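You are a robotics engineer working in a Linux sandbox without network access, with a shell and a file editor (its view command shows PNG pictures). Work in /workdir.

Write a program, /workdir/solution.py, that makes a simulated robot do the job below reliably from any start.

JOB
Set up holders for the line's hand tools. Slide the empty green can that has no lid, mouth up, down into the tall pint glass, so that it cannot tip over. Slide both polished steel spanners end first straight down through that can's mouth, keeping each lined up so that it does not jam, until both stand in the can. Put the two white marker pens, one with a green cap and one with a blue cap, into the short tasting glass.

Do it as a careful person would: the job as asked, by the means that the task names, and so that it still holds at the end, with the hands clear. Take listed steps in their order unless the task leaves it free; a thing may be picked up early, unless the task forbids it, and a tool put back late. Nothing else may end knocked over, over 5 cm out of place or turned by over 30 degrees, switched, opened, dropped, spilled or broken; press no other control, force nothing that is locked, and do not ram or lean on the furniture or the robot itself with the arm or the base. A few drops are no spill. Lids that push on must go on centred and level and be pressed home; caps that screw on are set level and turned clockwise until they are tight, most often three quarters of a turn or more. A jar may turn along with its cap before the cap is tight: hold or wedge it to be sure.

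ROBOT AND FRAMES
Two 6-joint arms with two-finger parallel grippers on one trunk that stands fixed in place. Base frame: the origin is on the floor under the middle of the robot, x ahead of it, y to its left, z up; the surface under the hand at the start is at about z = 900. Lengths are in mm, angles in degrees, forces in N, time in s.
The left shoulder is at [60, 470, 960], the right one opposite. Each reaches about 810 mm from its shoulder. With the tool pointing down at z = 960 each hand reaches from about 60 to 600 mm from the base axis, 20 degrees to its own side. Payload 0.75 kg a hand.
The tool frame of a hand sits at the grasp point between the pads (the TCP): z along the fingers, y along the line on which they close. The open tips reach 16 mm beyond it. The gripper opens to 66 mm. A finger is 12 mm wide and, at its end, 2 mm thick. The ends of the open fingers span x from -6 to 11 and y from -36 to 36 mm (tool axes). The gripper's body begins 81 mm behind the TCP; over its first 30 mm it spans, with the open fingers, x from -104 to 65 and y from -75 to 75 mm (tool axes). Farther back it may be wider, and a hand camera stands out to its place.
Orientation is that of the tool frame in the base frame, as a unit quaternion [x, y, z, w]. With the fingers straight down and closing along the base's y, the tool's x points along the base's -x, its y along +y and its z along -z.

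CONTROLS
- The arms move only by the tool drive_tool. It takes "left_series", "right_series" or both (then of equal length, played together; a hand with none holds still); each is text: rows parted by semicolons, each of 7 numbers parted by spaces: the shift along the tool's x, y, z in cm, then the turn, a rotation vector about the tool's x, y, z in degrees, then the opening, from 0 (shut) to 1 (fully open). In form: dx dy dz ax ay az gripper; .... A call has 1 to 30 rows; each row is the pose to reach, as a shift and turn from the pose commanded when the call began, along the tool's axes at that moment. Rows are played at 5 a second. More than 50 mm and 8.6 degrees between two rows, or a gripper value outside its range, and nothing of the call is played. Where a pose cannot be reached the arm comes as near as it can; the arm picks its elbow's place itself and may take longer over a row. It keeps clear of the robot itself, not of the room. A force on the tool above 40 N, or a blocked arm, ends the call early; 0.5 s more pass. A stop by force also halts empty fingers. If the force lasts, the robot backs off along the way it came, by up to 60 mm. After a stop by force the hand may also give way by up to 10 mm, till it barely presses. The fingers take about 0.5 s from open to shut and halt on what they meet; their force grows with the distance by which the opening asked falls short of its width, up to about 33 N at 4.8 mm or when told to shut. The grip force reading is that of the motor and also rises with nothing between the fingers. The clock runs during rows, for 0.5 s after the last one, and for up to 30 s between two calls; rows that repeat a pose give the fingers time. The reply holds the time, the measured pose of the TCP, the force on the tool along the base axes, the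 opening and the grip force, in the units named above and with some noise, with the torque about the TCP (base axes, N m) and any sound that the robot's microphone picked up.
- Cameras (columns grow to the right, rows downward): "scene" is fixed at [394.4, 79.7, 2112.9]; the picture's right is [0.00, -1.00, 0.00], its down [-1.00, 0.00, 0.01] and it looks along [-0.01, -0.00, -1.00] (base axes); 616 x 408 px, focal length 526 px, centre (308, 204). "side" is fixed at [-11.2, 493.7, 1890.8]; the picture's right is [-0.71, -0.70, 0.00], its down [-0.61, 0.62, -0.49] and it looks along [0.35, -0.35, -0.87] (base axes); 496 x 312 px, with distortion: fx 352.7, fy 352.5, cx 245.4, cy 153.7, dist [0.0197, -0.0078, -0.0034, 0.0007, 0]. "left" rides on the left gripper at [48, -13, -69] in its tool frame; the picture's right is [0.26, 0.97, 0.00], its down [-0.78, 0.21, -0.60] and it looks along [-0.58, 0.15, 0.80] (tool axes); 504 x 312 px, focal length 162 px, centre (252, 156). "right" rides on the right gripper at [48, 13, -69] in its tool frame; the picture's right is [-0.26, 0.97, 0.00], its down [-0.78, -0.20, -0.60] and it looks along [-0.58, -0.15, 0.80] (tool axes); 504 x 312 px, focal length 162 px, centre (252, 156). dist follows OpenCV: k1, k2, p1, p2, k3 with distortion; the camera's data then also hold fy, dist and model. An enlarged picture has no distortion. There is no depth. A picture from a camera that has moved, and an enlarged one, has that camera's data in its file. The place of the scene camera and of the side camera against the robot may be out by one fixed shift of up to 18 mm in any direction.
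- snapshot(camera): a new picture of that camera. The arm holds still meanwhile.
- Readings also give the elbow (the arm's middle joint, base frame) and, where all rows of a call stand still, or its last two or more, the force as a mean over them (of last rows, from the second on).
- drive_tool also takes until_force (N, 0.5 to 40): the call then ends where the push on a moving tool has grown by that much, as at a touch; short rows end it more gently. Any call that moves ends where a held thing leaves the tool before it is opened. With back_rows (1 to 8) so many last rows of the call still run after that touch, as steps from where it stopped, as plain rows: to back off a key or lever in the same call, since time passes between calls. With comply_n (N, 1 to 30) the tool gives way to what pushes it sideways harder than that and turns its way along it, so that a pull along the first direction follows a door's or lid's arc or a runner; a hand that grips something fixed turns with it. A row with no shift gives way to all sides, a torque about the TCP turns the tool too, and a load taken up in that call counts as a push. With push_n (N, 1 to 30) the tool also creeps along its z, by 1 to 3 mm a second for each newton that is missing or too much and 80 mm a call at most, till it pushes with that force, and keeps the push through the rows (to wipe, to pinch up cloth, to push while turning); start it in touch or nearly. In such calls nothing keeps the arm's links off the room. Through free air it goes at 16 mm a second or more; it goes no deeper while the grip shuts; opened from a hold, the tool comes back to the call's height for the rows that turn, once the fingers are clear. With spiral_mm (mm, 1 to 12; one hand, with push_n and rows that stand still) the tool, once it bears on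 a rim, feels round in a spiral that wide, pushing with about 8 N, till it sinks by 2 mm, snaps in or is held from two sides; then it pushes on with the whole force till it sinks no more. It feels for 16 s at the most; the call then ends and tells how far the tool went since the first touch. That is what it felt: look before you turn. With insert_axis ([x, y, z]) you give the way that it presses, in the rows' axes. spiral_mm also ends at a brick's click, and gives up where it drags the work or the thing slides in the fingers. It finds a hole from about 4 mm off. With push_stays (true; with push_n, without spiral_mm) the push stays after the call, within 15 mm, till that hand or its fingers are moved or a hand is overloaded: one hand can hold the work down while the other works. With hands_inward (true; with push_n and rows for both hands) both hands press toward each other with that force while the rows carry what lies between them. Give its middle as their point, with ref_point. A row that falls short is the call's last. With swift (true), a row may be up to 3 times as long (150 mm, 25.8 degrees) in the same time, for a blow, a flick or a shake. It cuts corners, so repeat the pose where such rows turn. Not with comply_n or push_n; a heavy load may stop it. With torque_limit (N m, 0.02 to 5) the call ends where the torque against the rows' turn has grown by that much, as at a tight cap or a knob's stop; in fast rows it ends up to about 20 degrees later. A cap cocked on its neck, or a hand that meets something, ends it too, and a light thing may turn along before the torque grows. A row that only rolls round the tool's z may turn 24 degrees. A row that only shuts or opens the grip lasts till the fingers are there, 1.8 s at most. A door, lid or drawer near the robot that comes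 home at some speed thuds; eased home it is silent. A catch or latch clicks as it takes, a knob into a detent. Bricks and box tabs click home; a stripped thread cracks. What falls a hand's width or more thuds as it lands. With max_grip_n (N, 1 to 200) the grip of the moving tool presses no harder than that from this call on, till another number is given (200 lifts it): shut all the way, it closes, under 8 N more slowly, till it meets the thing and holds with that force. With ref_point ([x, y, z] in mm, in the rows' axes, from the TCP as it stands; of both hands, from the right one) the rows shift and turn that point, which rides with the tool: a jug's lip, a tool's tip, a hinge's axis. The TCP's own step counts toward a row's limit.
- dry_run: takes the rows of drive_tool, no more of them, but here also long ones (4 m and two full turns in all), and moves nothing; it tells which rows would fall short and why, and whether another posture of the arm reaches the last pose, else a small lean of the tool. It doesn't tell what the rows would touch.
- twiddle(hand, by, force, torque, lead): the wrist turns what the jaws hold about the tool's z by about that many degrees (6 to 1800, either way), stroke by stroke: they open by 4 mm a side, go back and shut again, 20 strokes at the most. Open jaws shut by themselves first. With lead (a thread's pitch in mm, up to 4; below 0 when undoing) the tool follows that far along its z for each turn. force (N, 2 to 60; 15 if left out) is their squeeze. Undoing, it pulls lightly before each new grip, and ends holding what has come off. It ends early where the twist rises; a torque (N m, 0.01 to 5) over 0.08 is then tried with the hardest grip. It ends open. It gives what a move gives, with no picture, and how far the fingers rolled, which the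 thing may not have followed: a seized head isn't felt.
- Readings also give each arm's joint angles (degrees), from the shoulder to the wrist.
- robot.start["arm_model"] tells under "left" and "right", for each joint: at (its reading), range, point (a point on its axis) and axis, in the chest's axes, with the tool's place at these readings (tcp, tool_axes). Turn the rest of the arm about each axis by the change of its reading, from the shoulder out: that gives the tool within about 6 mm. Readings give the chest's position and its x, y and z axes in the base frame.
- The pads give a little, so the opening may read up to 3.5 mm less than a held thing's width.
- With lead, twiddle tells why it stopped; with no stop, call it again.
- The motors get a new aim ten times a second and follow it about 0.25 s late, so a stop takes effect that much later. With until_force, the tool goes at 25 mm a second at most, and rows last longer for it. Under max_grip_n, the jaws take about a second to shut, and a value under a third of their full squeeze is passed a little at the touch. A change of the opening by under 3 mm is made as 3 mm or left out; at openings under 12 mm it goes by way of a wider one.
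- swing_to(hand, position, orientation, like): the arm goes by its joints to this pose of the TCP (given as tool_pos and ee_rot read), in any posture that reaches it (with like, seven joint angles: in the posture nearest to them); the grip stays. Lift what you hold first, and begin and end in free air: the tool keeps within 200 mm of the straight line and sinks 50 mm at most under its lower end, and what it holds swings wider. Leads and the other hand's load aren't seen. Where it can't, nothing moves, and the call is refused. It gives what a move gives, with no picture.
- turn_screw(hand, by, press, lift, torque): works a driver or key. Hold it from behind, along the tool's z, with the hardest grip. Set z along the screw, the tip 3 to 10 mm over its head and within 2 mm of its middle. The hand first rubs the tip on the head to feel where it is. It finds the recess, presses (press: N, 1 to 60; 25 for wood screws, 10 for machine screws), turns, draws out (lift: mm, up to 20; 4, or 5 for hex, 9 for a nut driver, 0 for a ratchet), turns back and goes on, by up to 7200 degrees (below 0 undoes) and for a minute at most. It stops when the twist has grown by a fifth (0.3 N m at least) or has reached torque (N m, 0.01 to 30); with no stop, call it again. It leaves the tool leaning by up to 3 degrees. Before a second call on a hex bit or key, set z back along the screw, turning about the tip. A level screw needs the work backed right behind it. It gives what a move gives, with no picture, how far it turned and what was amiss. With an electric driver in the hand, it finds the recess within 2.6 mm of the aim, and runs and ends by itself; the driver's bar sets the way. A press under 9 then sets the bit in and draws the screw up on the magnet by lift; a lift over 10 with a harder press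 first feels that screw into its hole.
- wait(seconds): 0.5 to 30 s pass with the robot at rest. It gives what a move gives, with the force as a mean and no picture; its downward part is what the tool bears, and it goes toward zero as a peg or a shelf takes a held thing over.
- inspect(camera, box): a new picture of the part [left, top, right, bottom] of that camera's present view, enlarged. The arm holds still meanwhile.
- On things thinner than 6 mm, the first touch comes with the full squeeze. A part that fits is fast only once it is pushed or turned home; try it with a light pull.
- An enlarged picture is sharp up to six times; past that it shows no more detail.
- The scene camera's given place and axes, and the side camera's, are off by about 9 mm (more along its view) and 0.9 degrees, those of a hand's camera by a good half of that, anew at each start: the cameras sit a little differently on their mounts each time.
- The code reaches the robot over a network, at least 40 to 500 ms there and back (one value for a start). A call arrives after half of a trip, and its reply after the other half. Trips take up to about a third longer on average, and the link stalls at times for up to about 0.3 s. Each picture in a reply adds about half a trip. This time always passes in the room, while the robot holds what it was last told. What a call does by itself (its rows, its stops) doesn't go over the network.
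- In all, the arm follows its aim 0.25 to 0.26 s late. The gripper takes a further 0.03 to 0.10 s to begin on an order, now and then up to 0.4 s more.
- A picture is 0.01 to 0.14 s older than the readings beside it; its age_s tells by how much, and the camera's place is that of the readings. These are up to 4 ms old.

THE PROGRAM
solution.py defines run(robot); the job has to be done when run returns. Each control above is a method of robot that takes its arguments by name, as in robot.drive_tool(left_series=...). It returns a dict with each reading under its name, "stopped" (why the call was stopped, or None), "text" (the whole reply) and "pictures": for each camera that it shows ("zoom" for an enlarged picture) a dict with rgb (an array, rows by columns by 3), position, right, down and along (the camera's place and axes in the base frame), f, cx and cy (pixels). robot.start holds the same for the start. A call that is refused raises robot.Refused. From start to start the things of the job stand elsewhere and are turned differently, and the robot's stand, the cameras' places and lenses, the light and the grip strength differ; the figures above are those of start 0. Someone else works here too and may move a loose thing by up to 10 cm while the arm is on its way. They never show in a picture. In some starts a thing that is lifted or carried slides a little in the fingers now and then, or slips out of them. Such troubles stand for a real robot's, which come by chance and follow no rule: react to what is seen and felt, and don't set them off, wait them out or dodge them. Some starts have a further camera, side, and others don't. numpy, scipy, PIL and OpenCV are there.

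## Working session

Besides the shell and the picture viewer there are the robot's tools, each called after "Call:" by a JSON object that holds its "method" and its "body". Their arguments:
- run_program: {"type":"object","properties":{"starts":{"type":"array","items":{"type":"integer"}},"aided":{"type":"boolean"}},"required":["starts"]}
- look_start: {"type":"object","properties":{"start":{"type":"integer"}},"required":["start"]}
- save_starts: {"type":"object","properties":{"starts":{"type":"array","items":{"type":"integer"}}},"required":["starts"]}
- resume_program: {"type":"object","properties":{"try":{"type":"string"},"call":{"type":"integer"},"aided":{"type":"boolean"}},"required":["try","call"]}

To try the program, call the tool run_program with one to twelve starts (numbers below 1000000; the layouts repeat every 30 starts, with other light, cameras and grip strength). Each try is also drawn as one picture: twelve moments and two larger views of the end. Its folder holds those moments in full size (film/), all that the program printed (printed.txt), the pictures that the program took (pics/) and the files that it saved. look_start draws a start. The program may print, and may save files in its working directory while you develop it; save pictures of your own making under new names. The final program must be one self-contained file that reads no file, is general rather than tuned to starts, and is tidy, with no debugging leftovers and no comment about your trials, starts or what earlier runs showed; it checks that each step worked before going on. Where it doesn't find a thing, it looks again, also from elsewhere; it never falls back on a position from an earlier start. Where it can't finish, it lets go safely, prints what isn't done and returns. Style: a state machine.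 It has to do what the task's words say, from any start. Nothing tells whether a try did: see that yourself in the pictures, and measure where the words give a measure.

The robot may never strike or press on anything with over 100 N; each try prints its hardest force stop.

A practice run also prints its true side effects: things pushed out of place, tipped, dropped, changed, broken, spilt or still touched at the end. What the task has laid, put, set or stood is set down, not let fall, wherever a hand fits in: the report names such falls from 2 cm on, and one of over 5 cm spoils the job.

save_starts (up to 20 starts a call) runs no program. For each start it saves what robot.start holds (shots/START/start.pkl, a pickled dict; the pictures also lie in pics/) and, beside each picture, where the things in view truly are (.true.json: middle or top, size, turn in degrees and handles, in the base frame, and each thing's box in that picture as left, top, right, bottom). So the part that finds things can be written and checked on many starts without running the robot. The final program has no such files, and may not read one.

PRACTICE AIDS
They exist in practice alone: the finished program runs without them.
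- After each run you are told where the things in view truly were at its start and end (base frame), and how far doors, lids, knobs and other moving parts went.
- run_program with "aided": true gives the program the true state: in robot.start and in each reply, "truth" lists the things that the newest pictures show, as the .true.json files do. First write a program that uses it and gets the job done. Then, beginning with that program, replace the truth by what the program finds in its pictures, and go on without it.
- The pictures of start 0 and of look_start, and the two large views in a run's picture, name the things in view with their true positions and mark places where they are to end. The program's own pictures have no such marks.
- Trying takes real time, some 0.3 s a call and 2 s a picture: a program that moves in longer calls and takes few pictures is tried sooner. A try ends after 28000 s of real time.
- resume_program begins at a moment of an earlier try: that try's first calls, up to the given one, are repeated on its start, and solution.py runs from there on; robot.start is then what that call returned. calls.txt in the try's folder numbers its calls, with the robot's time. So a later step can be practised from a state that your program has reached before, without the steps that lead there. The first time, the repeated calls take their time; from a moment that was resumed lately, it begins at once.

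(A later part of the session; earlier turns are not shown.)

```bash
cd /workdir && cat src/00_head.py src/10_geometry.py src/20_arm.py src/40_things.py
```

```text
"""Sets up tool holders: can into pint glass, spanners into the can, pens into the tasting glass."""

import bisect
import collections
import copy
import enum
import itertools
import math
from dataclasses import dataclass, replace

import cv2
import numpy as np
from scipy.optimize import least_squares
from scipy.spatial.transform import Rotation

# ---------------------------------------------------------------- geometry

EX, EY, UP = np.eye(3)
CUBE = np.array(list(itertools.product((-1.0, 1.0), repeat=3)))
TABLE = 900.0


def unit(v):
    v = np.asarray(v, float)
    return v / np.linalg.norm(v, axis=-1, keepdims=True)


def turn(axis, degrees):
    """Matrix of a turn about a unit axis."""
    x, y, z = axis
    c, s = math.cos(math.radians(degrees)), math.sin(math.radians(degrees))
    k = 1 - c
    return np.array([[c + x * x * k, x * y * k - z * s, x * z * k + y * s],
                     [x * y * k + z * s, c + y * y * k, y * z * k - x * s],
                     [x * z * k - y * s, y * z * k + x * s, c + z * z * k]])


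def spin(vector):
    """Matrix of a rotation vector in degrees."""
    angle = math.sqrt(vector[0] ** 2 + vector[1] ** 2 + vector[2] ** 2)
    return turn(np.asarray(vector) / angle, angle) if angle > 1e-9 else np.eye(3)


def spin_of(matrix):
    return Rotation.from_matrix(matrix).as_rotvec(degrees=True)


def pose(position=(0, 0, 0), axes=None):
    matrix = np.eye(4)
    matrix[:3, 3] = position
    if axes is not None:
        matrix[:3, :3] = axes
    return matrix


def inverse(frame):
    return pose(-frame[:3, :3].T @ frame[:3, 3], frame[:3, :3].T)


def place(frame, points):
    """Points of a frame in the frame's parent."""
    return np.asarray(points, float) @ frame[:3, :3].T + frame[:3, 3]


def shifted(frame, shift):
    return pose(frame[:3, 3] + shift, frame[:3, :3])


def nudge(six):
    """Small pose from a shift and a rotation vector."""
    return pose(six[:3], spin(six[3:]))


def blend(a, b, share):
    """Pose on the straight way from a to b."""
    swivel = spin(spin_of(a[:3, :3] @ b[:3, :3].T) * (1 - share))
    return pose(a[:3, 3] + (b[:3, 3] - a[:3, 3]) * share, swivel @ b[:3, :3])


def heading(degrees):
    return np.array([math.cos(math.radians(degrees)), math.sin(math.radians(degrees)), 0.0])


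def bearing(v):
    return math.degrees(math.atan2(v[1], v[0]))


def wrap(degrees):
    return (degrees + 180) % 360 - 180


def angle_between(a, b):
    return math.degrees(math.acos(np.clip(unit(a) @ unit(b), -1, 1)))


def tool_axes(yaw, pitch, roll=0.0):
    """Fingers raised by pitch from straight down toward the heading yaw."""
    return turn(UP, yaw) @ turn(EY, 180 - pitch) @ turn(UP, roll)


class View:
    """A picture with the pose of its camera (axes: right, down, along).

    Its screens are point clouds whose hulls cover what the arms hide in it."""

    def __init__(self, rgb, frame, f, centre):
        self.rgb, self.frame, self.f, self.centre = rgb, frame, f, np.asarray(centre, float)
        self.screens = []

    @classmethod
    def of(cls, picture):
        axes = np.column_stack([picture["right"], picture["down"], picture["along"]])
        frame = pose(picture["position"], Rotation.from_matrix(axes).as_matrix())
        return cls(picture["rgb"], frame, picture["f"], (picture["cx"], picture["cy"]))

    @property
    def eye(self):
        return self.frame[:3, 3]

    @property
    def size(self):
        return np.array(self.rgb.shape[1::-1], float)

    def moved(self, frame):
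        other = copy.copy(self)
        other.frame = frame
        return other

    @property
    def matrix(self):
        """Takes a direction to its pixel, in OpenCV's count."""
        return np.array([[self.f, 0, self.centre[0] - 0.5], [0, self.f, self.centre[1] - 0.5], [0, 0, 1]]) @ self.frame[:3, :3].T

    def project(self, points):
        local = (np.asarray(points, float) - self.eye) @ self.frame[:3, :3]
        return self.centre + self.f * local[..., :2] / np.maximum(local[..., 2:], 1e-3)

    def depth(self, points):
        return (points - self.eye) @ self.frame[:3, 2]

    def rays(self, pixels):
        flat = (np.asarray(pixels, float) - self.centre) / self.f
        return flat @ self.frame[:3, :2].T + self.frame[:3, 2]

    def on_level(self, pixels, z):
        rays = self.rays(pixels)
        return self.eye + rays * (z - self.eye[2]) / rays[..., 2:]

    def sample(self, image, points):
        """Values of an image of this view where a grid of points shows; 0 outside."""
        pixels = np.clip(self.project(points) - 0.5, -9, 9999).astype(np.float32)
        return cv2.remap(image, pixels[..., 0], pixels[..., 1], cv2.INTER_LINEAR)


def level_grid(low, high, step, z):
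    """Points of a level rectangle; rows run along x, columns along y."""
    x, y = np.meshgrid(np.arange(low[0], high[0], step), np.arange(low[1], high[1], step), indexing="ij")
    return np.stack([x, y, np.full_like(x, z)], -1)


# -------------------------------------------------------------------- arms

class Trouble(Exception):
    """A step did not go as it should."""


JOINTS = [0, 1, 3, 4, 5, 6]                     # readings that belong to the six joints
WRIST_TO_TOOL = turn(EY, 90)
FRICTION = np.array([0.10, 0.88, 0.32, 0.12, 0.17, 0.22])   # degrees that a moving joint trails
GIVE = np.array([0.0, 0.225, 0.10, 0.5, 0.5, 0.0])          # degrees of sag for a N m
ERROR_SPREAD = np.array([2.5] * 6 + [1.5, 1.5, 1.5, 0.15, 0.15, 0.01] + [3, 3, 6] + [0.45] * 3)


class Arm:
    """One arm. Poses are true poses; joint angles are those that the motors read."""

    def __init__(self, robot, name):
        self.robot, self.name = robot, name
        model = robot.start["arm_model"][name]
        points = np.array(model["point"]) + robot.start["chest position"]
        axes, at = np.array(model["axis"]), np.array(model["at"])
        tcp = np.array(model["tcp"]) + robot.start["chest position"]
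        upper, fore = points[3] - points[1], points[5] - points[3]
        self.shoulder = points[1]
        self.side = math.copysign(1, self.shoulder[1])
        self.lengths = [np.linalg.norm(v) for v in (upper, fore, tcp - points[5])]
        self.crank = math.degrees(math.atan2(upper[0], upper[2])) - at[1]
        self.signs = np.sign([axes[0, 2], 1, 1, axes[4] @ fore, 1, axes[6] @ (tcp - points[5])])
        self.limits = np.array(model["range"])[JOINTS]
        self.errors = np.zeros(len(ERROR_SPREAD))   # joint offsets, shoulder mount, camera mount
        self.read(robot.start)
        self.goal, self.command = self.q.copy(), self.read_pose(self.q)
        self.home = self.q.copy()
        self.direction = np.zeros(6)
        self.lead = np.array([-FRICTION, FRICTION])  # of each joint's command, going down and going up
        self.grip, self.load, self.lost = 1.0, 0.0, False
        self.lens = View.of(robot.start["pictures"][name])
        self.camera = inverse(self.command) @ self.lens.frame

    # kinematics

    def links(self, q):
        """Elbow, wrist and tool pose of the ideal arm."""
        a = q * self.signs
        waist = turn(UP, a[0])
        elbow = self.shoulder + waist @ turn(EY, a[1] + self.crank)[:, 2] * self.lengths[0]
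        fore = waist @ turn(EY, a[1] + a[2] - 90)
        wrist = elbow + fore[:, 0] * self.lengths[1]
        axes = fore @ turn(EX, a[3]) @ turn(EY, a[4]) @ turn(EX, a[5]) @ WRIST_TO_TOOL
        return elbow, wrist, pose(wrist + axes[:, 2] * self.lengths[2], axes)

    def read_pose(self, q):
        return self.links(q)[2]

    def mount(self, errors):
        return pose(self.shoulder) @ nudge(errors[6:12]) @ pose(-self.shoulder)

    def pose_at(self, q, errors=None):
        errors = self.errors if errors is None else errors
        return self.mount(errors) @ self.read_pose(q + errors[:6])

    def camera_frame(self, q, read_frame, errors=None):
        """True pose of the hand's camera, from the pose that came with its picture."""
        errors = self.errors if errors is None else errors
        return self.pose_at(q, errors) @ inverse(self.read_pose(q)) @ read_frame @ nudge(errors[12:])

    def posture(self, goal, margin=3.0):
        """The joint angles that reach a pose, or None. The wrist is always bent to the same side."""
        goal = inverse(self.mount(self.errors)) @ goal
        upper, fore, hand = self.lengths
        w = goal[:3, 3] - goal[:3, 2] * hand - self.shoulder
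        reach = np.linalg.norm(w)
        if not 150 < reach < upper + fore - 4 - margin:
            return None
        lean = math.degrees(math.atan2(math.hypot(w[0], w[1]), w[2])
                            - math.acos((upper ** 2 + reach ** 2 - fore ** 2) / (2 * upper * reach)))
        bend = math.degrees(math.acos((reach ** 2 - upper ** 2 - fore ** 2) / (2 * upper * fore)))
        m = (turn(UP, bearing(w)) @ turn(EY, lean + bend - 90)).T @ goal[:3, :3] @ WRIST_TO_TOOL.T
        wrist = np.degrees([math.atan2(m[1, 0], -m[2, 0]), math.acos(np.clip(m[0, 0], -1, 1)), math.atan2(m[0, 1], m[0, 2])])
        q = np.array([bearing(w), lean - self.crank, bend + self.crank, *wrist]) * self.signs - self.errors[:6]
        within = np.all(q > self.limits[:, 0] + margin) and np.all(q < self.limits[:, 1] - margin)
        return q if within and min(q[4], wrist[1]) > 2 * margin else None

    def through(self, q, goals, step, margin=3.0):
        """Postures along straight ways from a posture through some poses, or None."""
        path, begin = [q], self.pose_at(q)
        for goal in goals:
            count = max(1, math.ceil(np.linalg.norm(goal[:3, 3] - begin[:3, 3]) / step),
                        math.ceil(np.linalg.norm(spin_of(goal[:3, :3] @ begin[:3, :3].T)) * 3 / step))
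            for i in range(1, count + 1):
                path.append(self.posture(goal if i == count else blend(begin, goal, i / count), margin))
                if path[-1] is None or np.abs(path[-1] - path[-2]).max() > 60:
                    return None
            begin = goal
        return path[1:]

    def sag(self, q):
        """Degrees by which gravity holds each joint off its command."""
        elbow, wrist, tool = self.links(q)
        a = q * self.signs
        fore = turn(UP, a[0]) @ turn(EY, a[1] + a[2] - 90)
        hinges = {1: (self.shoulder, fore[:, 1]), 2: (elbow, fore[:, 1]),
                  3: (wrist, fore[:, 0] * self.signs[3]), 4: (wrist, fore @ turn(EX, a[3])[:, 1])}
        masses = [((self.shoulder + elbow) / 2, 0.8, 1), ((elbow + wrist) / 2, 0.75, 2),
                  (0.6 * wrist + 0.4 * tool[:3, 3], 0.75, 4), (tool[:3, 3], self.load, 4)]
        torque = np.zeros(6)
        for j, (point, axis) in hinges.items():
            lever = sum(mass * (centre - point) for centre, mass, last in masses if last >= j)
            torque[j] = 0.00981 * (lever[0] * axis[1] - lever[1] * axis[0])
        return GIVE * torque

    def strain(self, q):
        """Grows where the arm is imprecise: stretched out, with a straight wrist, near a joint's end."""
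        reach = np.linalg.norm(self.links(q)[1] - self.shoulder)
        wrist = min(q[4], q[4] + self.errors[4])
        room = min((q - self.limits[:, 0]).min(), (self.limits[:, 1] - q).min())
        return max(0, (reach - 555) / 20) ** 2 + max(0, (16 - wrist) / 7) ** 2 + max(0, (8 - room) / 4) ** 2

    # readings and moves

    def read(self, reply):
        self.q = np.array(reply[self.name + "_joint angles"])[JOINTS]
        self.opening = reply[self.name + "_opening"]
        self.stopped = reply["stopped"]
        tcp = self.read_pose(self.q)[:3, 3]
        slope = np.array([self.read_pose(self.q + step)[:3, 3] - tcp for step in np.eye(6)[:3]]).T
        self.q[:3] += np.linalg.solve(slope.T @ slope + 0.3 * np.eye(3), slope.T @ (reply[self.name + "_tool_pos"] - tcp))

    @property
    def pose(self):
        return self.pose_at(self.q)

    @property
    def eye_frame(self):
        return self.pose @ self.camera @ nudge(self.errors[12:])

    def wait(self, seconds=0.5):
        self.read(self.robot.wait(seconds=seconds))

    def aim(self, q, direction):
        """The pose to command so that the soft joints come to q, moving in that direction."""
        q = q - self.sag(q) + self.lead.mean(0) + direction * (self.lead[1] - self.lead[0]) / 2
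        return self.read_pose(np.clip(q, self.limits[:, 0] + 0.5, self.limits[:, 1] - 0.5))

    def let_be(self):
        """Makes the place where the arm has got to its goal."""
        self.goal, self.direction = self.q.copy(), np.zeros(6)

    def take_stock(self):
        """Rows are steps from the last command, which a stop leaves unknown: this gives the arm a known one."""
        self.wait()
        self.let_be()
        self.command = self.aim(self.q, self.direction)
        try:
            self.read(self.robot.swing_to(hand=self.name, position=self.command[:3, 3].tolist(),
                                          orientation=Rotation.from_matrix(self.command[:3, :3]).as_quat().tolist(),
                                          like=np.insert(self.q, 2, 0).tolist()))
            self.lost = bool(self.stopped)
        except self.robot.Refused:
            self.lost = True

    def play(self, aims, **options):
        """Drives through poses of the ideal arm, in as many rows and calls as it takes."""
        rows, last = [], self.command
        for aim in aims:
            way = inverse(last) @ aim
            count = max(1, math.ceil(np.linalg.norm(way[:3, 3]) / 45),
                        math.ceil(np.linalg.norm(spin_of(way[:3, :3])) / 8))
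            rows += [blend(last, aim, (i + 1) / count) for i in range(count)]
            last = aim
        for first in range(0, len(rows), 30):
            batch = rows[first:first + 30]
            steps = [inverse(self.command) @ row for row in batch]
            series = ";".join(" ".join(f"{x:.4f}" for x in (*(step[:3, 3] / 10), *spin_of(step[:3, :3]), self.grip))
                              for step in steps)
            try:
                self.read(self.robot.drive_tool(**{self.name + "_series": series}, **options))
            except self.robot.Refused as refusal:
                raise Trouble(f"a move of the {self.name} arm was refused: {refusal}") from None
            if self.stopped:
                self.lost = True
                raise Trouble(f"the {self.name} arm was stopped: {self.stopped}")
            self.command = batch[-1]

    def follow(self, path):
        """Goes through closely spaced postures, leading each joint by its friction, then eases off."""
        aims, last = [], self.q
        for q in path:
            self.direction = np.where(np.abs(q - last) > 0.04, np.sign(q - last), 0.0)
            aims.append(self.aim(q, self.direction))
            last = q
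        self.goal = last
        self.play(aims + [aims[-1]] * 2 + [self.aim(last, 0.5 * self.direction)])

    def swing(self, stops, pace=1.0):
        """Goes by the joints from posture to posture, easing in and out."""
        self.lead = np.array([-FRICTION, FRICTION])
        fine = np.vstack([self.q] + [np.linspace(a, b, 13)[1:] for a, b in zip([self.q] + stops, stops)])
        poses = [self.read_pose(q) for q in fine]
        efforts = [max(np.linalg.norm(b[:3, 3] - a[:3, 3]) / 40, np.linalg.norm(spin_of(b[:3, :3] @ a[:3, :3].T)) / 7.5,
                       np.abs(r - q).max() / 12) for a, b, q, r in zip(poses, poses[1:], fine, fine[1:])]
        done = np.append(0, np.cumsum(efforts))
        count = math.ceil(done[-1] / pace) + 3
        speeds = np.minimum(1, np.minimum(np.arange(1, count + 1), np.arange(count, 0, -1)) / 3)
        marks = np.cumsum(speeds) / speeds.sum() * done[-1]
        self.follow(np.column_stack([np.interp(marks, done, joint) for joint in fine.T]))
        if np.linalg.norm(self.miss()) > 25 or np.abs(self.goal - self.q).max() > 25:
            self.lost = True
            raise Trouble(f"the {self.name} arm did not get where it was sent")

    def rest(self):
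        """Takes the lead off the joints, so that they neither creep on nor press."""
        self.direction, self.lead = np.zeros(6), np.array([-FRICTION, FRICTION])
        self.play([self.aim(self.goal, self.direction)])

    def miss(self, point=(0, 0, 0)):
        """What a point of the tool's frame still lacks of its goal."""
        return place(self.pose_at(self.goal), point) - place(self.pose, point)

    def settle(self, within=1.0, point=(0, 0, 0), tries=5):
        """Corrects in free air till a point of the tool is that near its goal; tells whether it is."""
        for _ in range(tries):
            if np.linalg.norm(self.miss(point)) < within:
                return True
            gap = self.goal - self.q
            for row, way in enumerate((-1, 1)):
                self.lead[row] += np.where(self.direction == way, np.clip(0.6 * gap, -0.4, 0.4), 0.0)
            self.direction = np.where(np.abs(gap) > [0.05, 0.05, 0.06, 0.2, 0.12, 0.2], np.sign(gap), 0.0)
            self.play([self.aim(self.goal, self.direction)] * 3 + [self.aim(self.goal, 0.5 * self.direction)])
        return np.linalg.norm(self.miss(point)) < within

    def glide(self, *goals, step=15.0):
        """Moves the tool straight from pose to pose, by step mm in a row."""
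        path = self.through(self.goal, goals, step, margin=1.0)
        if path is None:
            raise Trouble(f"the {self.name} arm cannot go straight on from here")
        self.follow(path)

    def set_grip(self, width, force=200):
        """Opens to a width in mm, or shuts with that force when the width is 0."""
        self.grip = min(width / 66, 1.0)
        self.play([self.command] * (7 if width == 0 else 3), max_grip_n=force)


# -------------------------------------------------------- things and hands

@dataclass(frozen=True, eq=False)
class Kind:
    name: str
    length: float
    radius: float
    bore: float = 0.0       # radius of a holder's mouth
    floor: float = 0.0      # how high over a holder's foot its contents come to rest


CAN = Kind("can", 154.0, 33.0, bore=26.5, floor=4.0)
PINT = Kind("pint glass", 150.0, 43.5, bore=39.0, floor=47.0)
TASTING = Kind("tasting glass", 92.0, 39.0, bore=36.0, floor=12.0)
SPANNER = Kind("spanner", 174.0, 15.0)
PEN = Kind("pen", 135.0, 9.0)
HOLDER_FOR = {CAN: PINT, SPANNER: CAN, PEN: TASTING}    # in the order of the job
COUNT = {PINT: 1, TASTING: 1, CAN: 1, SPANNER: 2, PEN: 2}
LYING_HEIGHT = {CAN: 33.0, SPANNER: 4.5, PEN: 9.0}
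RING_HEAD, OPEN_HEAD = (-76.5, 0.0), (73.3, 1.6)    # middles of a spanner's heads


def axes_along(axis, across):
    """Axes with x along one direction and z as near as can be to another."""
    y = unit(np.cross(across, axis))
    return np.column_stack([axis, y, np.cross(axis, y)])


class Thing:
    """A thing at a pose. Its x axis points to its mouth, its cap or its open jaw."""

    def __init__(self, kind, frame, colour=None):
        self.kind, self.frame, self.colour = kind, frame, colour

    @classmethod
    def standing(cls, kind, xy, foot=TABLE):
        return cls(kind, pose([xy[0], xy[1], foot + kind.length / 2], axes_along(UP, EX)))

    @classmethod
    def lying(cls, kind, xy, yaw):
        return cls(kind, pose([xy[0], xy[1], TABLE + LYING_HEIGHT[kind]], turn(UP, yaw)))

    @property
    def centre(self):
        return self.frame[:3, 3]

    @property
    def axis(self):
        return self.frame[:3, 0]

    @property
    def upright(self):
        return abs(self.axis[2]) > 0.7

    def end(self, sign=1):
        return self.centre + sign * self.kind.length / 2 * self.axis

    def moved(self, frame):
        """The same thing, carried along by a change of frame."""
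        return Thing(self.kind, frame @ self.frame, self.colour)

    @property
    def foot(self):
        return self.end(-math.copysign(1, self.axis[2]))

    @property
    def top(self):
        return self.end(math.copysign(1, self.axis[2]))

    def holds(self, thing):
        """Whether a thing's foot is well down in this holder."""
        height, *aside = place(inverse(self.frame), thing.foot)
        return height < self.kind.length / 2 - 35 and math.hypot(*aside) < self.kind.bore + 3 and thing.upright

    def half_width(self, along):
        if self.kind is SPANNER:
            return np.interp(along, [-70, -62, 50, 66], [10.6, 7, 8, 15.5])
        return np.full_like(along, self.kind.radius)

    def distance(self, points):
        """How far points lie outside the bar, rod or tube that holds the thing."""
        x, y, z = np.moveaxis((points - self.centre) @ self.frame[:3, :3], -1, 0)
        if self.kind is SPANNER:
            gaps = [np.abs(y) - self.half_width(x), np.abs(z) - LYING_HEIGHT[SPANNER]]
        else:
            gaps = [np.maximum(np.hypot(y, z) - self.kind.radius, (self.kind.bore or -99) - np.hypot(y, z))]
        gaps = np.array(gaps + [np.abs(x) - self.kind.length / 2])
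        return np.linalg.norm(np.maximum(gaps, 0), axis=0) + np.minimum(gaps.max(0), 0)

    def skin(self):
        along, angle = np.meshgrid(np.linspace(-0.5, 0.5, 9) * self.kind.length, np.arange(8) * math.pi / 4)
        thickness = LYING_HEIGHT.get(self.kind, self.kind.radius)
        points = np.dstack([along, self.half_width(along) * np.cos(angle), thickness * np.sin(angle)])
        return place(self.frame, points.reshape(-1, 3))

    def around(self, margin):
        return np.vstack([self.skin() + margin * corner for corner in CUBE])


TIP_Z, TIP_EDGES, EDGE_SLOPES = 15.5, (-2.5, 7.5), (-0.445, 0.21)
TIP = np.array([np.mean(TIP_EDGES), 0.0, TIP_Z])
HAND_BODY = np.array([(x, y, z) for xs, ys, zs in [
    ((-32, 32), (-75, -38, 0, 38, 75), (-75, -111)),        # rail
    ((32, 65), (-25, 25), (-66, -105)),                     # camera
    ((-70, -104), (-25, 25), (-81,)),                       # camera bracket
    ((-124, -70), (-25, 25), (-125,)),
    ((-35, 35), (-35, 35), (-150, -200))] for x in xs for y in ys for z in zs], float)


def finger_points(opening):
    """Points on the edges of both fingers, in the tool's frame."""
    back = np.array([0, 4, 8, 13, 18, 23, 28, 34, 40, 47, 55, 65, 75.0])
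    return np.concatenate([np.column_stack([edge + slope * back, side * (opening / 2 + thick + flare * back), TIP_Z - back])
                           for edge, slope in zip(TIP_EDGES, EDGE_SLOPES) for side in (-1, 1)
                           for thick, flare in ((0, 0.08), (2.5, 0.3))])


def arm_points(arm, q, tool_points):
    """Points of the forearm and of a set that rides with the tool, at a posture."""
    elbow, wrist, tool = arm.links(q + arm.errors[:6])
    forearm = wrist + np.outer([0.2, 0.45, 0.7], elbow - wrist) - 35 * UP
    return place(arm.mount(arm.errors), np.vstack([place(tool, tool_points), forearm]))


def arm_screens(arm):
    """Point clouds whose hulls cover the arm as it stands; the first two are the fingers."""
    elbow, wrist, _ = arm.links(arm.q + arm.errors[:6])
    fingers = np.vstack([finger_points(arm.opening + 2) + [2, 1, 1] * corner for corner in CUBE])
    hand = [fingers[fingers[:, 1] * side > 0] for side in (-1, 1)] + [HAND_BODY[:20], HAND_BODY[20:28], HAND_BODY[28:]]
    links = [np.vstack([a + 35 * CUBE, b + 35 * CUBE]) for a, b in ((wrist, elbow), (elbow, arm.shoulder))]
    return [place(arm.pose, part) for part in hand] + [place(arm.mount(arm.errors), link) for link in links]


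def riders(hold=None):
    """Points that ride with the tool: the hand, the open fingers and what they hold."""
    return np.vstack([HAND_BODY, finger_points(66)[::4]] + ([hold.thing.skin()] if hold else []))


class Hold:
    """How a thing sits in the fingers; top is the sign of the end that is to be uppermost."""

    def __init__(self, thing, tool, top):
        self.thing, self.top = thing.moved(inverse(tool)), top
        self.foot, self.up = self.thing.end(-top), top * self.thing.axis

    def tool_pose(self, foot, up, yaw):
        """The pose that stands the thing on a point, along a direction, with the fingers heading yaw."""
        axes = axes_along(up, heading(yaw)) @ axes_along(self.up, UP).T
        return pose(foot - axes @ self.foot, axes)
```

```bash
cd /workdir && cat src/60_planner.py
```

```text
# ---------------------------------------------------------------- planning

@dataclass(frozen=True)
class Handling:
    """How a kind of thing is gripped and which way it takes into its holder."""
    grips: dict         # by the end that is to be on top
    force: float
    mass: float
    stance: tuple = (0, 0)  # of the first in its holder: how far its foot is set aside, and its lean to that side
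    lanes: tuple = ()       # how far from the holder's axis the second may go down
    spread: float = 0.0     # how much farther out its foot goes on the way


@dataclass(frozen=True)
class Grip:
    spot: tuple         # on the thing
    widths: tuple       # between these the opening shows a good grip
    before: float       # the opening before the grip
    after: float        # the opening that lets the thing go beside another


HANDLING = {
    CAN: Handling({1: Grip((42, 0, 0), (54, 63), 66, 66)}, 4.5, 0.02),
    SPANNER: Handling({-1: Grip((-74.5, 0, 0), (16, 22), 40, 33), 1: Grip((71.5, 1.6, 0), (25, 32), 50, 44)},
                      200, 0.08, (-3, 8.5), (6, 11), 8),
    PEN: Handling({top: Grip((46 * top, 0, 0), (13, 21), 38, 32) for top in (-1, 1)}, 20, 0.02, (7, 11), (13, 19)),
}
HOVER, ABOVE, ENTRY = 65.0, 32.0, 8.0


@dataclass
class Pick:
    cost: float
    way: list               # poses: hover, near, grasp
    lift: np.ndarray        # pose
    width: float
    hold: Hold
    arm: Arm = None
    hover: np.ndarray = None    # posture

    def moved(self, frame):
        return replace(self, way=[frame @ at for at in self.way], lift=frame @ self.lift)


@dataclass
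class Put:
    yaw: float
    lane: np.ndarray        # offset from the holder's axis
    width: float            # the opening that lets the thing go
    way: list = None        # poses: above, entry, half way, end
    path: list = None       # postures along it
    drop: float = 0.0       # what the thing then lacks of the floor
    cost: float = 0.0


def rod_picks(thing, inward):
    """Ways to take a lying spanner or pen from above, near one of its ends."""
    rolls = (0, -8, 8, -16, 16) if thing.kind is PEN else (0,)
    for top, flip, tilt, roll, skew in itertools.product((-1, 1), (0, 180), range(-32, 41, 8), rolls, (0, -8, 8)):
        grip = HANDLING[thing.kind].grips[top]
        spot = place(thing.frame, grip.spot)
        yaw = bearing(-top * thing.axis) + skew
        axes = turn(heading(yaw), roll) @ tool_axes(yaw, tilt, 180 + flip)
        width = grip.before - 7 * (abs(roll) > 10)
        tips = np.array([(x, y * (width / 2 + 2.5), TIP_Z) for x in TIP_EDGES for y in (-1, 1)]) - TIP
        depth = (spot[2] - TABLE - (1.0 if thing.kind is PEN else -2.0) + (tips @ axes[2]).min()) / -axes[2, 2]
        grasp = pose(spot - axes @ (TIP - depth * UP), axes)
        hold = Hold(thing.moved(pose(spot, turn(UP, skew)) @ pose(-spot)), grasp, top)
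        cost = flip / 120 + (tilt / 24) ** 2 + (roll / 10) ** 2 + abs(skew) / 5
        for back in (0, 30):
            hover = shifted(grasp, HOVER * UP + back * inward)
            yield Pick(cost + back / 60, [hover, shifted(grasp, 20 * UP), grasp], hover, width, hold)


def can_picks(can, inward):
    """Ways to take the can by its body. Only deep in the fingers is the gap wide enough, so they come over an end."""
    if can.upright:
        fronts = [(abs(off) / 30, heading(bearing(-inward) + off)) for off in range(-45, 46, 15)]
        beyond, ends = 31, [(0, 48)]
    else:
        fronts = [(abs(off) / 4, turn(can.axis, off) @ -UP) for off in (0, -6, 6)]
        beyond, ends = 26, [(0, 44), (1, 33), (4, -144)]
    for (dislike, front), (detour, slide), side, pitch in itertools.product(fronts, ends, (1, 0), (74, 82, 90, 98)):
        front = axes_along(can.axis, front)[:, 2]
        axes = np.column_stack([front, np.cross(can.axis, front), can.axis]) @ tool_axes(0, pitch, 0 if side else 180)
        edge = axes @ [-EDGE_SLOPES[side], 0, 1]
        corner = can.end() - 35 * can.axis + beyond * edge / (edge @ front)
        grasp = pose(corner - axes @ [TIP_EDGES[side], 0, TIP_Z], axes)
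        near = shifted(grasp, slide * can.axis)
        yield Pick(dislike + detour + (1 - side) * 2 + ((pitch - 86) / 10) ** 2, [shifted(near, -(85 if can.upright else 70) * front), near, grasp],
                   shifted(grasp, HOVER * UP), 66.0, Hold(can, grasp, 1))


class Planner:
    """Chooses grips, ways into holders, places to watch from and routes."""

    def __init__(self, arms, bench):
        self.arms, self.bench = arms, bench
        self.blocked_lanes = []                     # where the thing in hand has met something on its way down
        self.failed_grips = collections.Counter()   # by kind and end

    def clearance(self, points, ignore=()):
        near = [thing.distance(points).min() for thing in self.bench.things if thing not in ignore]
        return min(near + [points[:, 2].min() - TABLE])

    def rate(self, pick, arm, thing):
        """Fills in how an arm does a pick and what that adds to its cost; tells whether it can."""
        hover, near, grasp = pick.way
        q = arm.posture(grasp)
        back = q is not None and arm.through(q, [near, hover], 40)
        up = back and arm.through(q, [pick.lift], 40)
        if not up:
            return False
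        fingers = np.vstack([place(at, finger_points(pick.width)) for at in np.linspace(near, grasp, 6)])
        room = min([other.distance(fingers).min() for other in self.bench.things if other is not thing] + [99])
        points = np.vstack([arm_points(arm, p, HAND_BODY) for p in [q] + back + up])
        space = self.clearance(np.vstack([points, place(hover, finger_points(66))]))
        pick.arm, pick.hover = arm, back[-1]
        pick.cost += (1.5 * max(arm.strain(q), arm.strain(back[0])) + 0.3 * arm.strain(pick.hover)
                      + max(0, (12 - room) / 4) ** 2 + max(0, (25 - space) / 10) ** 2 + self.bench.risk(points)
                      + self.failed_grips[thing.kind, pick.hold.top] ** 2)
        return room > 3 and space > 7

    def picks(self, thing):
        """The picks that one arm or the other can do, the cheapest first."""
        waiting = []
        for arm in self.arms:
            inward = heading(bearing(arm.shoulder - thing.centre))
            waiting += [(pick, arm) for pick in (can_picks if thing.kind is CAN else rod_picks)(thing, inward)]
        rated = []
        for pick, arm in sorted(waiting, key=lambda entry: entry[0].cost):
            while rated and rated[0].cost <= pick.cost:
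                yield rated.pop(0)
            if self.rate(pick, arm, thing):
                bisect.insort(rated, pick, key=lambda pick: pick.cost)
        yield from rated

    def lane(self, hold, holder, inside, yaw):
        """The offset from a holder's axis at which a held thing best passes the rim and what stands in it."""
        handling, floor = HANDLING[hold.thing.kind], holder.kind.length - holder.kind.floor
        tool = hold.tool_pose(holder.end(), holder.axis, yaw)
        skin = hold.thing.moved(tool).skin()
        foot = skin[(skin - holder.end()) @ holder.axis < 5]
        fingers = place(tool, finger_points(handling.grips[hold.top].after)) - floor * holder.axis
        swept = np.vstack([fingers] + [foot - depth * holder.axis for depth in np.linspace(-30, floor, 14)])
        leeway = 0.06 * np.maximum(holder.end()[2] - swept[:, 2], 0)    # deep down a touch does no harm
        lanes = np.array([reach * heading(way) for reach in handling.lanes for way in range(0, 360, 20)])
        room = np.min([(thing.distance(swept + lanes[:, None]) + leeway).min(1) for thing in inside], axis=0)
        rim = holder.kind.bore - 2 - np.linalg.norm(foot + lanes[:, None] - holder.end(), axis=2).max(1)
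        tried = sum(8 * (np.linalg.norm(lanes - lane, axis=1) < 9) for lane in self.blocked_lanes)
        return lanes[np.argmax(np.minimum(room, rim) + 0.2 * room - tried)]

    def way_in(self, arm, hold, holder, inside, put, tilt):
        """A put with the poses that take a held thing from above a holder down to its floor, or None."""
        kind, handling = hold.thing.kind, HANDLING[hold.thing.kind]
        inward = heading(bearing(arm.shoulder - holder.centre))
        side = unit(put.lane) if inside else heading(put.yaw + (90 * arm.side if kind is PEN else 0))

        def station(depth, aside=0.0, lean=0.0, tilt=0.0):
            up = unit(holder.axis + side * math.tan(math.radians(lean)) + inward * math.tan(math.radians(tilt)))
            return hold.tool_pose(holder.end() - depth * holder.axis + put.lane + aside * side, up, put.yaw)

        floor = holder.kind.length - holder.kind.floor
        aside, lean = handling.stance
        if inside:
            widest = np.linalg.norm((hold.thing.moved(station(0)).skin() - holder.end())[:, :2], axis=1).max()
            aside = np.clip(holder.kind.bore + 3 - widest, 0, handling.spread)
            lean = -math.degrees(aside / floor)
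        dip = kind.radius * math.sin(math.radians(tilt))
        over = max([ABOVE] + [thing.top[2] - holder.end()[2] + 22 for thing in inside])
        way = [station(-over - dip, tilt=1.3 * tilt), station(-ENTRY - dip, tilt=tilt), station(0.45 * floor, aside / 2, lean / 2)]
        fingers = np.vstack([finger_points(width) for width in np.linspace(handling.grips[hold.top].widths[0] + 2, put.width, 3)])
        for drop in range(0, 44, 2):
            end = station(floor - drop, aside, lean)
            points = place(end, fingers)
            if min(thing.distance(points).min() for thing in [holder, *inside]) > 3:
                return replace(put, way=way + [end], drop=drop)
        return None

    def put_for(self, arm, hold, holder, inside, like=None):
        """The best way for a held thing into a holder, or None; like is a put whose heading and lane are to stay."""
        radial = bearing(holder.centre - arm.shoulder)
        yaws = [like.yaw] if like else radial + np.array([0, -12, 12, -24, 24, -40, 40, -60, 60])
        best, after = None, HANDLING[hold.thing.kind].grips[hold.top].after
        for cost, yaw, tilt in sorted((abs(yaw - radial) / 25 + (tilt / 4) ** 2, yaw, tilt)
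                                      for yaw in yaws for tilt in (0, 4, 8, 12, 17)):
            if best and cost >= best.cost:
                break
            put = like or (Put(yaw, self.lane(hold, holder, inside, yaw), after) if inside else Put(yaw, np.zeros(3), max(after, 58)))
            put = self.way_in(arm, hold, holder, inside, put, tilt)
            q = arm.posture(put.way[0]) if put else None
            path = q is not None and arm.through(q, put.way[1:], 35)
            if not path:
                continue
            points = np.vstack([arm_points(arm, p, HAND_BODY) for p in path])
            space = self.clearance(points)
            cost += (put.drop / 8 + max(0, (put.drop - 8) / 2) ** 2 + max(map(arm.strain, path))
                     + 0.3 * arm.strain(q) + max(0, (25 - space) / 10) ** 2 + self.bench.risk(points))
            if space > 7 and (best is None or cost < best.cost):
                best = replace(put, path=[q] + path, cost=cost)
        return best

    def transfer(self, thing, holder, inside):
        """The best pick from which the thing can go straight into the holder, and its cost."""
        best, lowest, puts = None, math.inf, {}
        for pick in self.picks(thing):
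            if pick.cost >= lowest:
                break
            key = (pick.arm.name, pick.hold.top, *np.round(pick.hold.up[[0, 2]], 1))
            if key not in puts:
                puts[key] = self.put_for(pick.arm, pick.hold, holder, inside)
            if puts[key] and pick.cost + puts[key].cost < lowest:
                best, lowest = pick, pick.cost + puts[key].cost
        return best, lowest

    def lookout(self, arm, target, crossing, avoid, spare=()):
        """A posture from which a hand's camera sees a point from the side, well across the heading crossing."""
        radial = bearing(target - arm.shoulder)
        eye = (arm.camera @ nudge(arm.errors[12:]))[:3, 3]
        options = []
        for off, dip, distance, roll in itertools.product(range(-45, 46, 15), (12, 22, 32), range(240, 521, 40), (-90, 90)):
            yaw = radial + off
            cost = distance / 50 + ((abs(wrap(yaw - crossing)) - 75) / 20) ** 2 + ((dip - 24) / 12) ** 2
            options.append((cost + sum(3 * (abs(wrap(yaw - used)) < 12) for used in spare), yaw, dip, distance, roll))
        best, lowest = arm.home, math.inf
        for cost, yaw, dip, distance, roll in sorted(options):
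            if cost >= lowest:
                break
            sight = tool_axes(yaw, 90 - dip, roll)
            axes = sight @ turn(EY, 12)
            q = arm.posture(pose(target - distance * sight[:, 2] - axes @ eye, axes))
            if q is None:
                continue
            points = arm_points(arm, q, riders())
            line = target - np.outer(np.arange(90, distance, 20), sight[:, 2])
            gap = np.linalg.norm(points[:, None] - avoid, axis=2).min() if len(avoid) else 999
            total = cost + 0.3 * arm.strain(q) + self.bench.risk(points) + 5 * (self.clearance(line) < 25)
            if self.clearance(points) > 45 and gap > 90 and total < lowest:
                best, lowest = q, total
        return best

    def route(self, arm, goal, hold=None, avoid=()):
        """Postures by which an arm gets to a goal, lifted as far as it takes to keep well clear."""
        riding = riders(hold)

        def leg(a, b):
            count = max(2, math.ceil(np.abs((b - a) / [3, 3, 3, 8, 6, 10]).max()))
            danger = 0.0
            for share in np.arange(1, count + 1) / count:
                points = arm_points(arm, a + (b - a) * share, riding)
                space = self.clearance(points)
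                if len(avoid):
                    space = min(space, np.linalg.norm(points[:, None] - avoid, axis=2).min() - 30)
                danger += max(0, (55 - space) / 25) ** 2 + 1000 * (space < 5) + self.bench.risk(points)
            return danger

        lifts = [np.array([0, -back, bend, 0, 0, 0]) for back, bend in ((0, 0), (8, 0), (16, 0), (28, 0), (20, 12), (36, 18))]
        starts = [(leg(arm.q, arm.q + lift) if lift.any() else 0, arm.q + lift) for lift in lifts]
        ends = [(leg(goal + lift, goal) if lift.any() else 0, goal + lift) for lift in lifts]
        routes = [(up + leg(a, b) + down + (arm.q - a + goal - b)[1] / 16, [a, b, goal])
                  for (up, a), (down, b) in itertools.product(starts, ends) if min(a[1], b[1]) > arm.limits[1, 0] + 5]
        danger, stops = min(routes, key=lambda route: route[0])
        if danger >= 1000:
            raise Trouble(f"no clear route for the {arm.name} arm")
        return [b for a, b in zip([arm.q] + stops, stops) if np.abs(b - a).max() > 0.01]
```

```bash
cd /workdir && cat src/80_job.py
```

```text
# ------------------------------------------------------------------ the job

State = enum.Enum("State", "CALIBRATE SURVEY SEARCH CHOOSE APPROACH GRASP CARRY ALIGN INSERT RELEASE VERIFY "
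                           "RECOVER SET_DOWN FINISH DONE")
MOST_ATTEMPTS = 8       # picks for the things of one kind
MOST_RETRIES = 5        # new goes at its holder with a thing in hand


class Job:
    """The state machine: each state is the method of its name, and returns the next state."""

    def __init__(self, robot):
        self.arms = [Arm(robot, name) for name in ("left", "right")]
        self.cameras = Cameras(robot, self.arms)
        self.bench = Bench()
        self.planner = Planner(self.arms, self.bench)
        self.worker, self.watcher = self.arms
        self.thing = self.pick = self.put = None    # the thing being moved, as it lay, and the plans for it
        self.seat = self.hold = None                # the hold as it was made, and as last seen; None with an empty hand
        self.way_out = []                           # poses by which the worker gets back into free air
        self.lookouts = []                          # headings from which the watcher has looked at this thing
        self.backdrops = []                         # the holder without this thing, seen by the watcher and from overhead
        self.glints = 0                             # how many a spanner in the can has shown
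        self.attempts = collections.Counter()
        self.retries = self.setbacks = 0
        self.calibrated, self.given_up = False, []

    def step(self, state):
        try:
            return getattr(self, state.name.lower())()
        except (Trouble, self.cameras.robot.Refused) as trouble:
            print(f"{state.name.lower()}: {trouble}")
            self.setbacks += 1
            return State.RECOVER if self.setbacks < 6 else State.FINISH

    # helpers

    @property
    def handling(self):
        return HANDLING[self.thing.kind]

    @property
    def grip(self):
        return self.handling.grips[self.pick.hold.top]

    @property
    def holder(self):
        return self.bench.holder_for(self.thing.kind)

    @property
    def held(self):
        return self.hold.thing.moved(self.worker.pose)

    def other(self, arm):
        return self.arms[1 - self.arms.index(arm)]

    def travel(self, arm, goal):
        """Takes an arm to a posture, clear of the things and of the other arm."""
        other = self.other(arm)
        hold = self.hold if arm is self.worker else None
        if np.abs(goal - arm.goal).max() > 0.01:
            avoid = arm_points(other, other.q, riders(None if hold else self.hold))
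            arm.swing(self.planner.route(arm, goal, hold, avoid), 0.55 if hold else 1.0)
            arm.rest()

    def go_home(self):
        for arm in sorted(self.arms, key=lambda arm: arm is self.worker):
            self.travel(arm, arm.home)

    def leave(self):
        """Takes the worker along its way out."""
        while self.way_out:
            self.worker.glide(self.way_out.pop(0), step=8)

    def let_go(self, width):
        self.hold, self.worker.load = None, 0.0
        self.worker.set_grip(width)
        if self.worker.opening < width - 6:
            raise Trouble("the fingers did not open")

    def check_hold(self):
        if self.worker.opening < 0.5 * self.grip.widths[0]:
            raise Trouble(f"the {self.thing.kind.name} has slipped out of the fingers")

    def update_hold(self, views):
        """Measures how the thing sits in the fingers, by the worker's camera and some views; tells whether it can."""
        arm = self.worker
        views = [*views, self.cameras.close_up(self.held.around(20), arm)]
        arm.wait()
        self.check_hold()
        thing = self.seat.thing.moved(arm.pose)
        grip = pose(place(thing.frame, self.grip.spot), axes_along(thing.axis, arm.pose[:3, 2]))
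        seen = sight_held(thing, grip, views, [self.holder])
        if seen:
            self.hold = Hold(seen, arm.pose, self.hold.top)
        return seen is not None

    def plan_put(self, like=None):
        return self.planner.put_for(self.worker, self.hold, self.holder, self.bench.inside(self.thing.kind), like)

    def look_at_holder(self):
        """Views of the holder's mouth and of the room for the thing above it: the watcher's, and from overhead."""
        mouth = self.holder.end()
        span = np.vstack([mouth - 20 * UP + 48 * CUBE, mouth + (self.thing.kind.length + 45) * UP + 30 * CUBE])
        return [self.cameras.close_up(span, camera) for camera in (self.watcher, None)]

    def try_again(self, state, reason):
        print(f"{self.thing.kind.name}: {reason}")
        self.retries += 1
        self.leave()
        return state if self.retries <= MOST_RETRIES else State.SET_DOWN

    # states

    def calibrate(self):
        """Both hands look at the bench from several postures, to learn where they truly are."""
        overview, glimpses = self.cameras.overview(), []
        for outward in (0, 8, -8):
            for arm in self.arms:
                for q in CALIBRATION_POSTURES + [outward, 0, 0, 0, 0, 0]:
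                    arm.swing([q])
                    arm.rest()
                    glimpses.append(self.cameras.glimpse(arm))
                arm.swing([arm.home])
            good = [arm for arm, _, _ in self.cameras.calibrate(overview, glimpses)]
            if min(map(good.count, self.arms)) >= 5:
                self.calibrated = True
                return State.SURVEY
        print("the hands' cameras could not be matched with the overhead camera")
        return State.FINISH

    def survey(self):
        """With both arms at home, finds all things from overhead."""
        self.go_home()
        view = self.cameras.overview()
        self.bench.recheck(view)
        self.bench.search(view, self.bench.missing() + [SPANNER, PEN])
        self.bench.note_clutter(view)
        return State.CHOOSE if self.bench.missing() == self.given_up or not self.bench.missing() else State.SEARCH

    def search(self):
        """Looks for what is missing: from overhead with an arm moved aside, and through that arm's camera."""
        for arm in self.arms:
            for q in SEARCH_POSTURES:
                for camera in (arm, None):
                    if self.bench.missing():
                        self.travel(arm, q)
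                        self.bench.search(self.cameras.overview(camera), self.bench.missing())
            self.travel(arm, arm.home)
        self.given_up = self.bench.missing()
        return State.CHOOSE

    def choose(self):
        """Takes the next thing in the job's order, and plans its transfer."""
        for kind in HOLDER_FOR:
            holder = self.bench.holder_for(kind)
            if holder is None or self.attempts[kind] >= MOST_ATTEMPTS or (kind is SPANNER and not self.bench.inside(CAN)):
                continue
            self.planner.blocked_lanes = []
            plans = [(*self.planner.transfer(thing, holder, self.bench.inside(kind)), thing) for thing in self.bench.waiting(kind)]
            self.pick, _, self.thing = min(plans, key=lambda plan: plan[1], default=(None, None, None))
            if self.pick:
                self.worker, self.watcher = self.pick.arm, self.other(self.pick.arm)
                self.attempts[kind] += 1
                self.retries = self.setbacks = 0
                self.put, self.lookouts = None, []
                return State.APPROACH
        return State.FINISH

    def approach(self):
        """Brings the open fingers round the thing, checking its place before each move."""
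        arm, kind = self.worker, self.thing.kind
        self.travel(arm, self.pick.hover)
        arm.grip = self.pick.width / 66
        for station, step, within in ((1, 12, 1.2), (2, 4, 3.6 if kind is SPANNER else 1.2)):
            for camera in (None, arm) if kind is CAN else (arm, None):
                seen = self.bench.confirm(self.thing, [self.cameras.close_up(self.thing.around(12), camera)])
                if seen:
                    break
            else:
                raise Trouble(f"the {kind.name} is no longer where it was")
            self.pick = self.pick.moved(seen.frame @ inverse(self.thing.frame))
            self.thing = seen
            arm.glide(self.pick.way[station - 1], step=4)
            self.way_out = self.pick.way[station - 1::-1]
            arm.glide(self.pick.way[station], step=step)
            arm.settle(within, TIP, 5 if station == 1 else 2)
        if kind is SPANNER:         # the fingertips rest on the bench
            arm.let_be()
            arm.rest()
        return State.GRASP

    def grasp(self):
        """Shuts the fingers, lifts the thing, and checks by the opening that they hold it."""
        arm, kind = self.worker, self.thing.kind
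        arm.set_grip(0, self.handling.force)
        if not self.grip.widths[0] < arm.opening < self.grip.widths[1]:
            self.planner.failed_grips[kind, self.pick.hold.top] += 1
            raise Trouble(f"the fingers shut to {arm.opening:.0f} mm, which is no good grip on the {kind.name}")
        self.seat = self.hold = Hold(self.pick.hold.thing.moved(self.pick.way[-1]), arm.pose, self.pick.hold.top)
        arm.load = self.handling.mass
        self.bench.take(self.thing)
        self.way_out = [self.pick.lift]
        self.leave()
        self.check_hold()
        return State.CARRY

    def carry(self):
        """Takes the other hand to where it sees the holder from the side, and then the thing upright over the holder."""
        self.put = self.plan_put()
        if self.put is None:
            raise Trouble(f"held like this, the {self.thing.kind.name} cannot be got into the {self.holder.kind.name}")
        postures = [*np.linspace(self.worker.q, self.put.path[0], 6), *self.put.path]
        avoid = np.vstack([arm_points(self.worker, q, riders(self.hold)) for q in postures])
        self.travel(self.watcher, self.planner.lookout(self.watcher, self.holder.end() + 55 * UP, self.put.yaw, avoid, self.lookouts))
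        self.lookouts.append(bearing(self.holder.end() - self.watcher.eye_frame[:3, 3]))
        self.watcher.wait(1.0)
        self.backdrops = self.look_at_holder()
        for view in self.backdrops:
            view.screens.append(self.held.around(15))
        if not self.bench.confirm(self.holder, self.backdrops, doubt=0.2 if self.retries else 0.0):
            self.find_holder()
            return self.try_again(State.CARRY, "its holder is not where it was")
        self.travel(self.worker, self.put.path[0])
        return State.ALIGN

    def align(self):
        """Measures thing and holder together and corrects, first well above the mouth and then just over it."""
        arm, station, planned = self.worker, 0, self.put
        for within in np.linspace(3, 5, 8):
            views = self.look_at_holder()
            if not self.update_hold([changes(views[0], self.backdrops[0]), *views]):
                return self.try_again(State.CARRY, "it is not seen in the fingers")
            if not self.bench.confirm(self.holder, views, [self.held], doubt=0.2):
                self.find_holder()
                return self.try_again(State.CARRY, "its holder is not where it was")
            put = self.plan_put(planned)
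            if put is None or put.cost > planned.cost + 8:
                return self.try_again(State.CARRY, "it takes another way in")
            self.put, wanted = put, self.hold.thing.moved(put.way[station])
            off = np.linalg.norm((wanted.foot - self.held.foot) * [1, 1, 0.3])
            if off < within and angle_between(wanted.axis, self.held.axis) < within:
                if station == 1:
                    return State.INSERT
                station = 1
            elif off > 9:
                station = 0
                rise = max(0, (self.hold.thing.moved(put.way[0]).foot - self.held.foot)[2])
                arm.glide(shifted(arm.pose, rise * UP), step=6)
            if station == 0 and np.abs(put.path[0] - arm.q).max() > 30:
                self.travel(arm, put.path[0])
            arm.glide(put.way[station], step=6)
            self.way_out = self.put.way[:1]
            arm.settle(1.5, self.hold.foot)
        return self.try_again(State.CARRY, "it does not come into line")

    def find_holder(self):
        """Looks for the holder round where it was."""
        holder = self.holder
        around = holder.centre + [150, 150, 80] * CUBE
        self.bench.replace(holder)
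        for camera in (None, self.watcher):
            self.bench.search(self.cameras.close_up(around, camera), [holder.kind])
            if self.holder:
                return
        self.bench.replace(None, holder)
        raise Trouble(f"the {holder.kind.name} is not to be seen")

    def insert(self):
        """Slides the thing down in short moves, and backs out if the hand stays behind."""
        arm, way = self.worker, self.put.way
        slack = 0.0     # how far friction alone holds the hand back
        for leg, stride in ((1, 8), (2, 12)):
            count = math.ceil(np.linalg.norm(way[leg + 1][:3, 3] - way[leg][:3, 3]) / stride)
            for i in range(count):
                arm.glide(blend(way[leg], way[leg + 1], (i + 1) / count), step=4)
                self.check_hold()
                lag, depth = -arm.miss(self.hold.foot)[2], (self.holder.end() - self.held.foot)[2]
                if depth < -6:
                    slack = min(max(slack, lag), 6)
                if lag > (14 if depth > 15 else 8 + slack):
                    self.planner.blocked_lanes.append(self.put.lane)
                    self.way_out = way[leg::-1]
                    return self.try_again(State.CARRY, "it met something on its way down")
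        if lag > 6:
            arm.glide(shifted(arm.pose, -3 * UP))
        return State.RELEASE

    def release(self):
        """Opens the fingers, raises them off the thing, and draws them back."""
        clear = shifted(self.worker.pose, (50 if self.thing.kind is CAN else 35) * UP)
        self.way_out = [clear, shifted(clear, 45 * heading(self.put.yaw + 180) + 20 * UP)]
        self.bench.put_in(self.hold.thing.moved(self.put.way[-1]))
        self.let_go(self.put.width)
        self.leave()
        self.worker.grip = 1.0
        return State.VERIFY

    def verify(self):
        """With the worker out of the way, looks whether the thing stands in its holder."""
        kind = self.thing.kind
        *earlier, expected = self.bench.inside(kind)
        self.travel(self.worker, self.worker.home)
        views = self.look_at_holder()
        if kind is CAN:
            if not self.bench.confirm(expected, views):
                self.bench.replace(expected)
        elif holder := self.bench.confirm(self.holder, views):
            if kind is PEN:
                self.bench.stow(PEN, {pen.colour: pen for pen in earlier + pens_in(holder, views)}.values())
            else:
                glints = glints_in(holder, views[1])
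                self.bench.stow(SPANNER, earlier)
                if len(glints) > 60 + self.glints * len(earlier):
                    self.bench.put_in(expected if earlier else spanner_in(holder, views, glints, expected))
                    self.glints = len(glints) / (len(earlier) + 1)
        if len(self.bench.inside(kind)) <= len(earlier):
            print(f"{kind.name}: it is not seen in its holder")
        return State.SURVEY

    def recover(self):
        """Gets the worker back into free air. A thing that it still holds is to be put back."""
        for arm in self.arms:
            arm.wait()
            if arm.lost:
                arm.take_stock()
        if not self.calibrated:
            return State.CALIBRATE
        if self.hold and self.worker.opening > 0.5 * self.grip.widths[0]:
            self.leave()
            return State.SET_DOWN
        if self.hold and self.put and np.linalg.norm((self.held.foot - self.holder.end())[:2]) < self.holder.kind.bore:
            return State.RELEASE        # it has slipped out right over its holder
        if self.worker.grip == 0:
            self.let_go(self.pick.width)
        self.leave()
        self.worker.grip = 1.0
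        return State.SURVEY

    def set_down(self):
        """Puts the thing back where it was taken from."""
        arm = self.worker
        self.travel(self.watcher, self.watcher.home)
        down = self.thing.frame @ inverse(self.hold.thing.frame)
        down = shifted(down, max(0, TABLE - place(down, finger_points(arm.opening))[:, 2].min()) * UP)
        if arm.posture(down) is None or arm.posture(shifted(down, HOVER * UP)) is None:
            down = self.pick.way[-1]
        self.travel(arm, arm.posture(shifted(down, HOVER * UP)))
        self.way_out = [shifted(down, HOVER * UP)]
        arm.glide(down, step=6)
        self.way_out = [down @ inverse(self.pick.way[-1]) @ at for at in self.pick.way[1::-1]]
        self.let_go(self.pick.width)
        self.bench.replace(None, self.thing)
        self.leave()
        arm.grip = 1.0
        return State.SURVEY

    def finish(self):
        """Clears the hands, and tells what is not done."""
        for action in [self.set_down, self.go_home] if self.hold else [self.go_home]:
            try:
                action()
            except (Trouble, self.cameras.robot.Refused) as trouble:
                print(f"finish: {trouble}")
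        undone = [f"{COUNT[kind] - len(self.bench.inside(kind))} {kind.name}(s) not in the {holder.name}"
                  for kind, holder in HOLDER_FOR.items() if len(self.bench.inside(kind)) < COUNT[kind]]
        print("not done: " + "; ".join(undone) if undone else "done")
        return State.DONE


def run(robot):
    job, state = Job(robot), State.CALIBRATE
    while state is not State.DONE:
        state = job.step(state)
```

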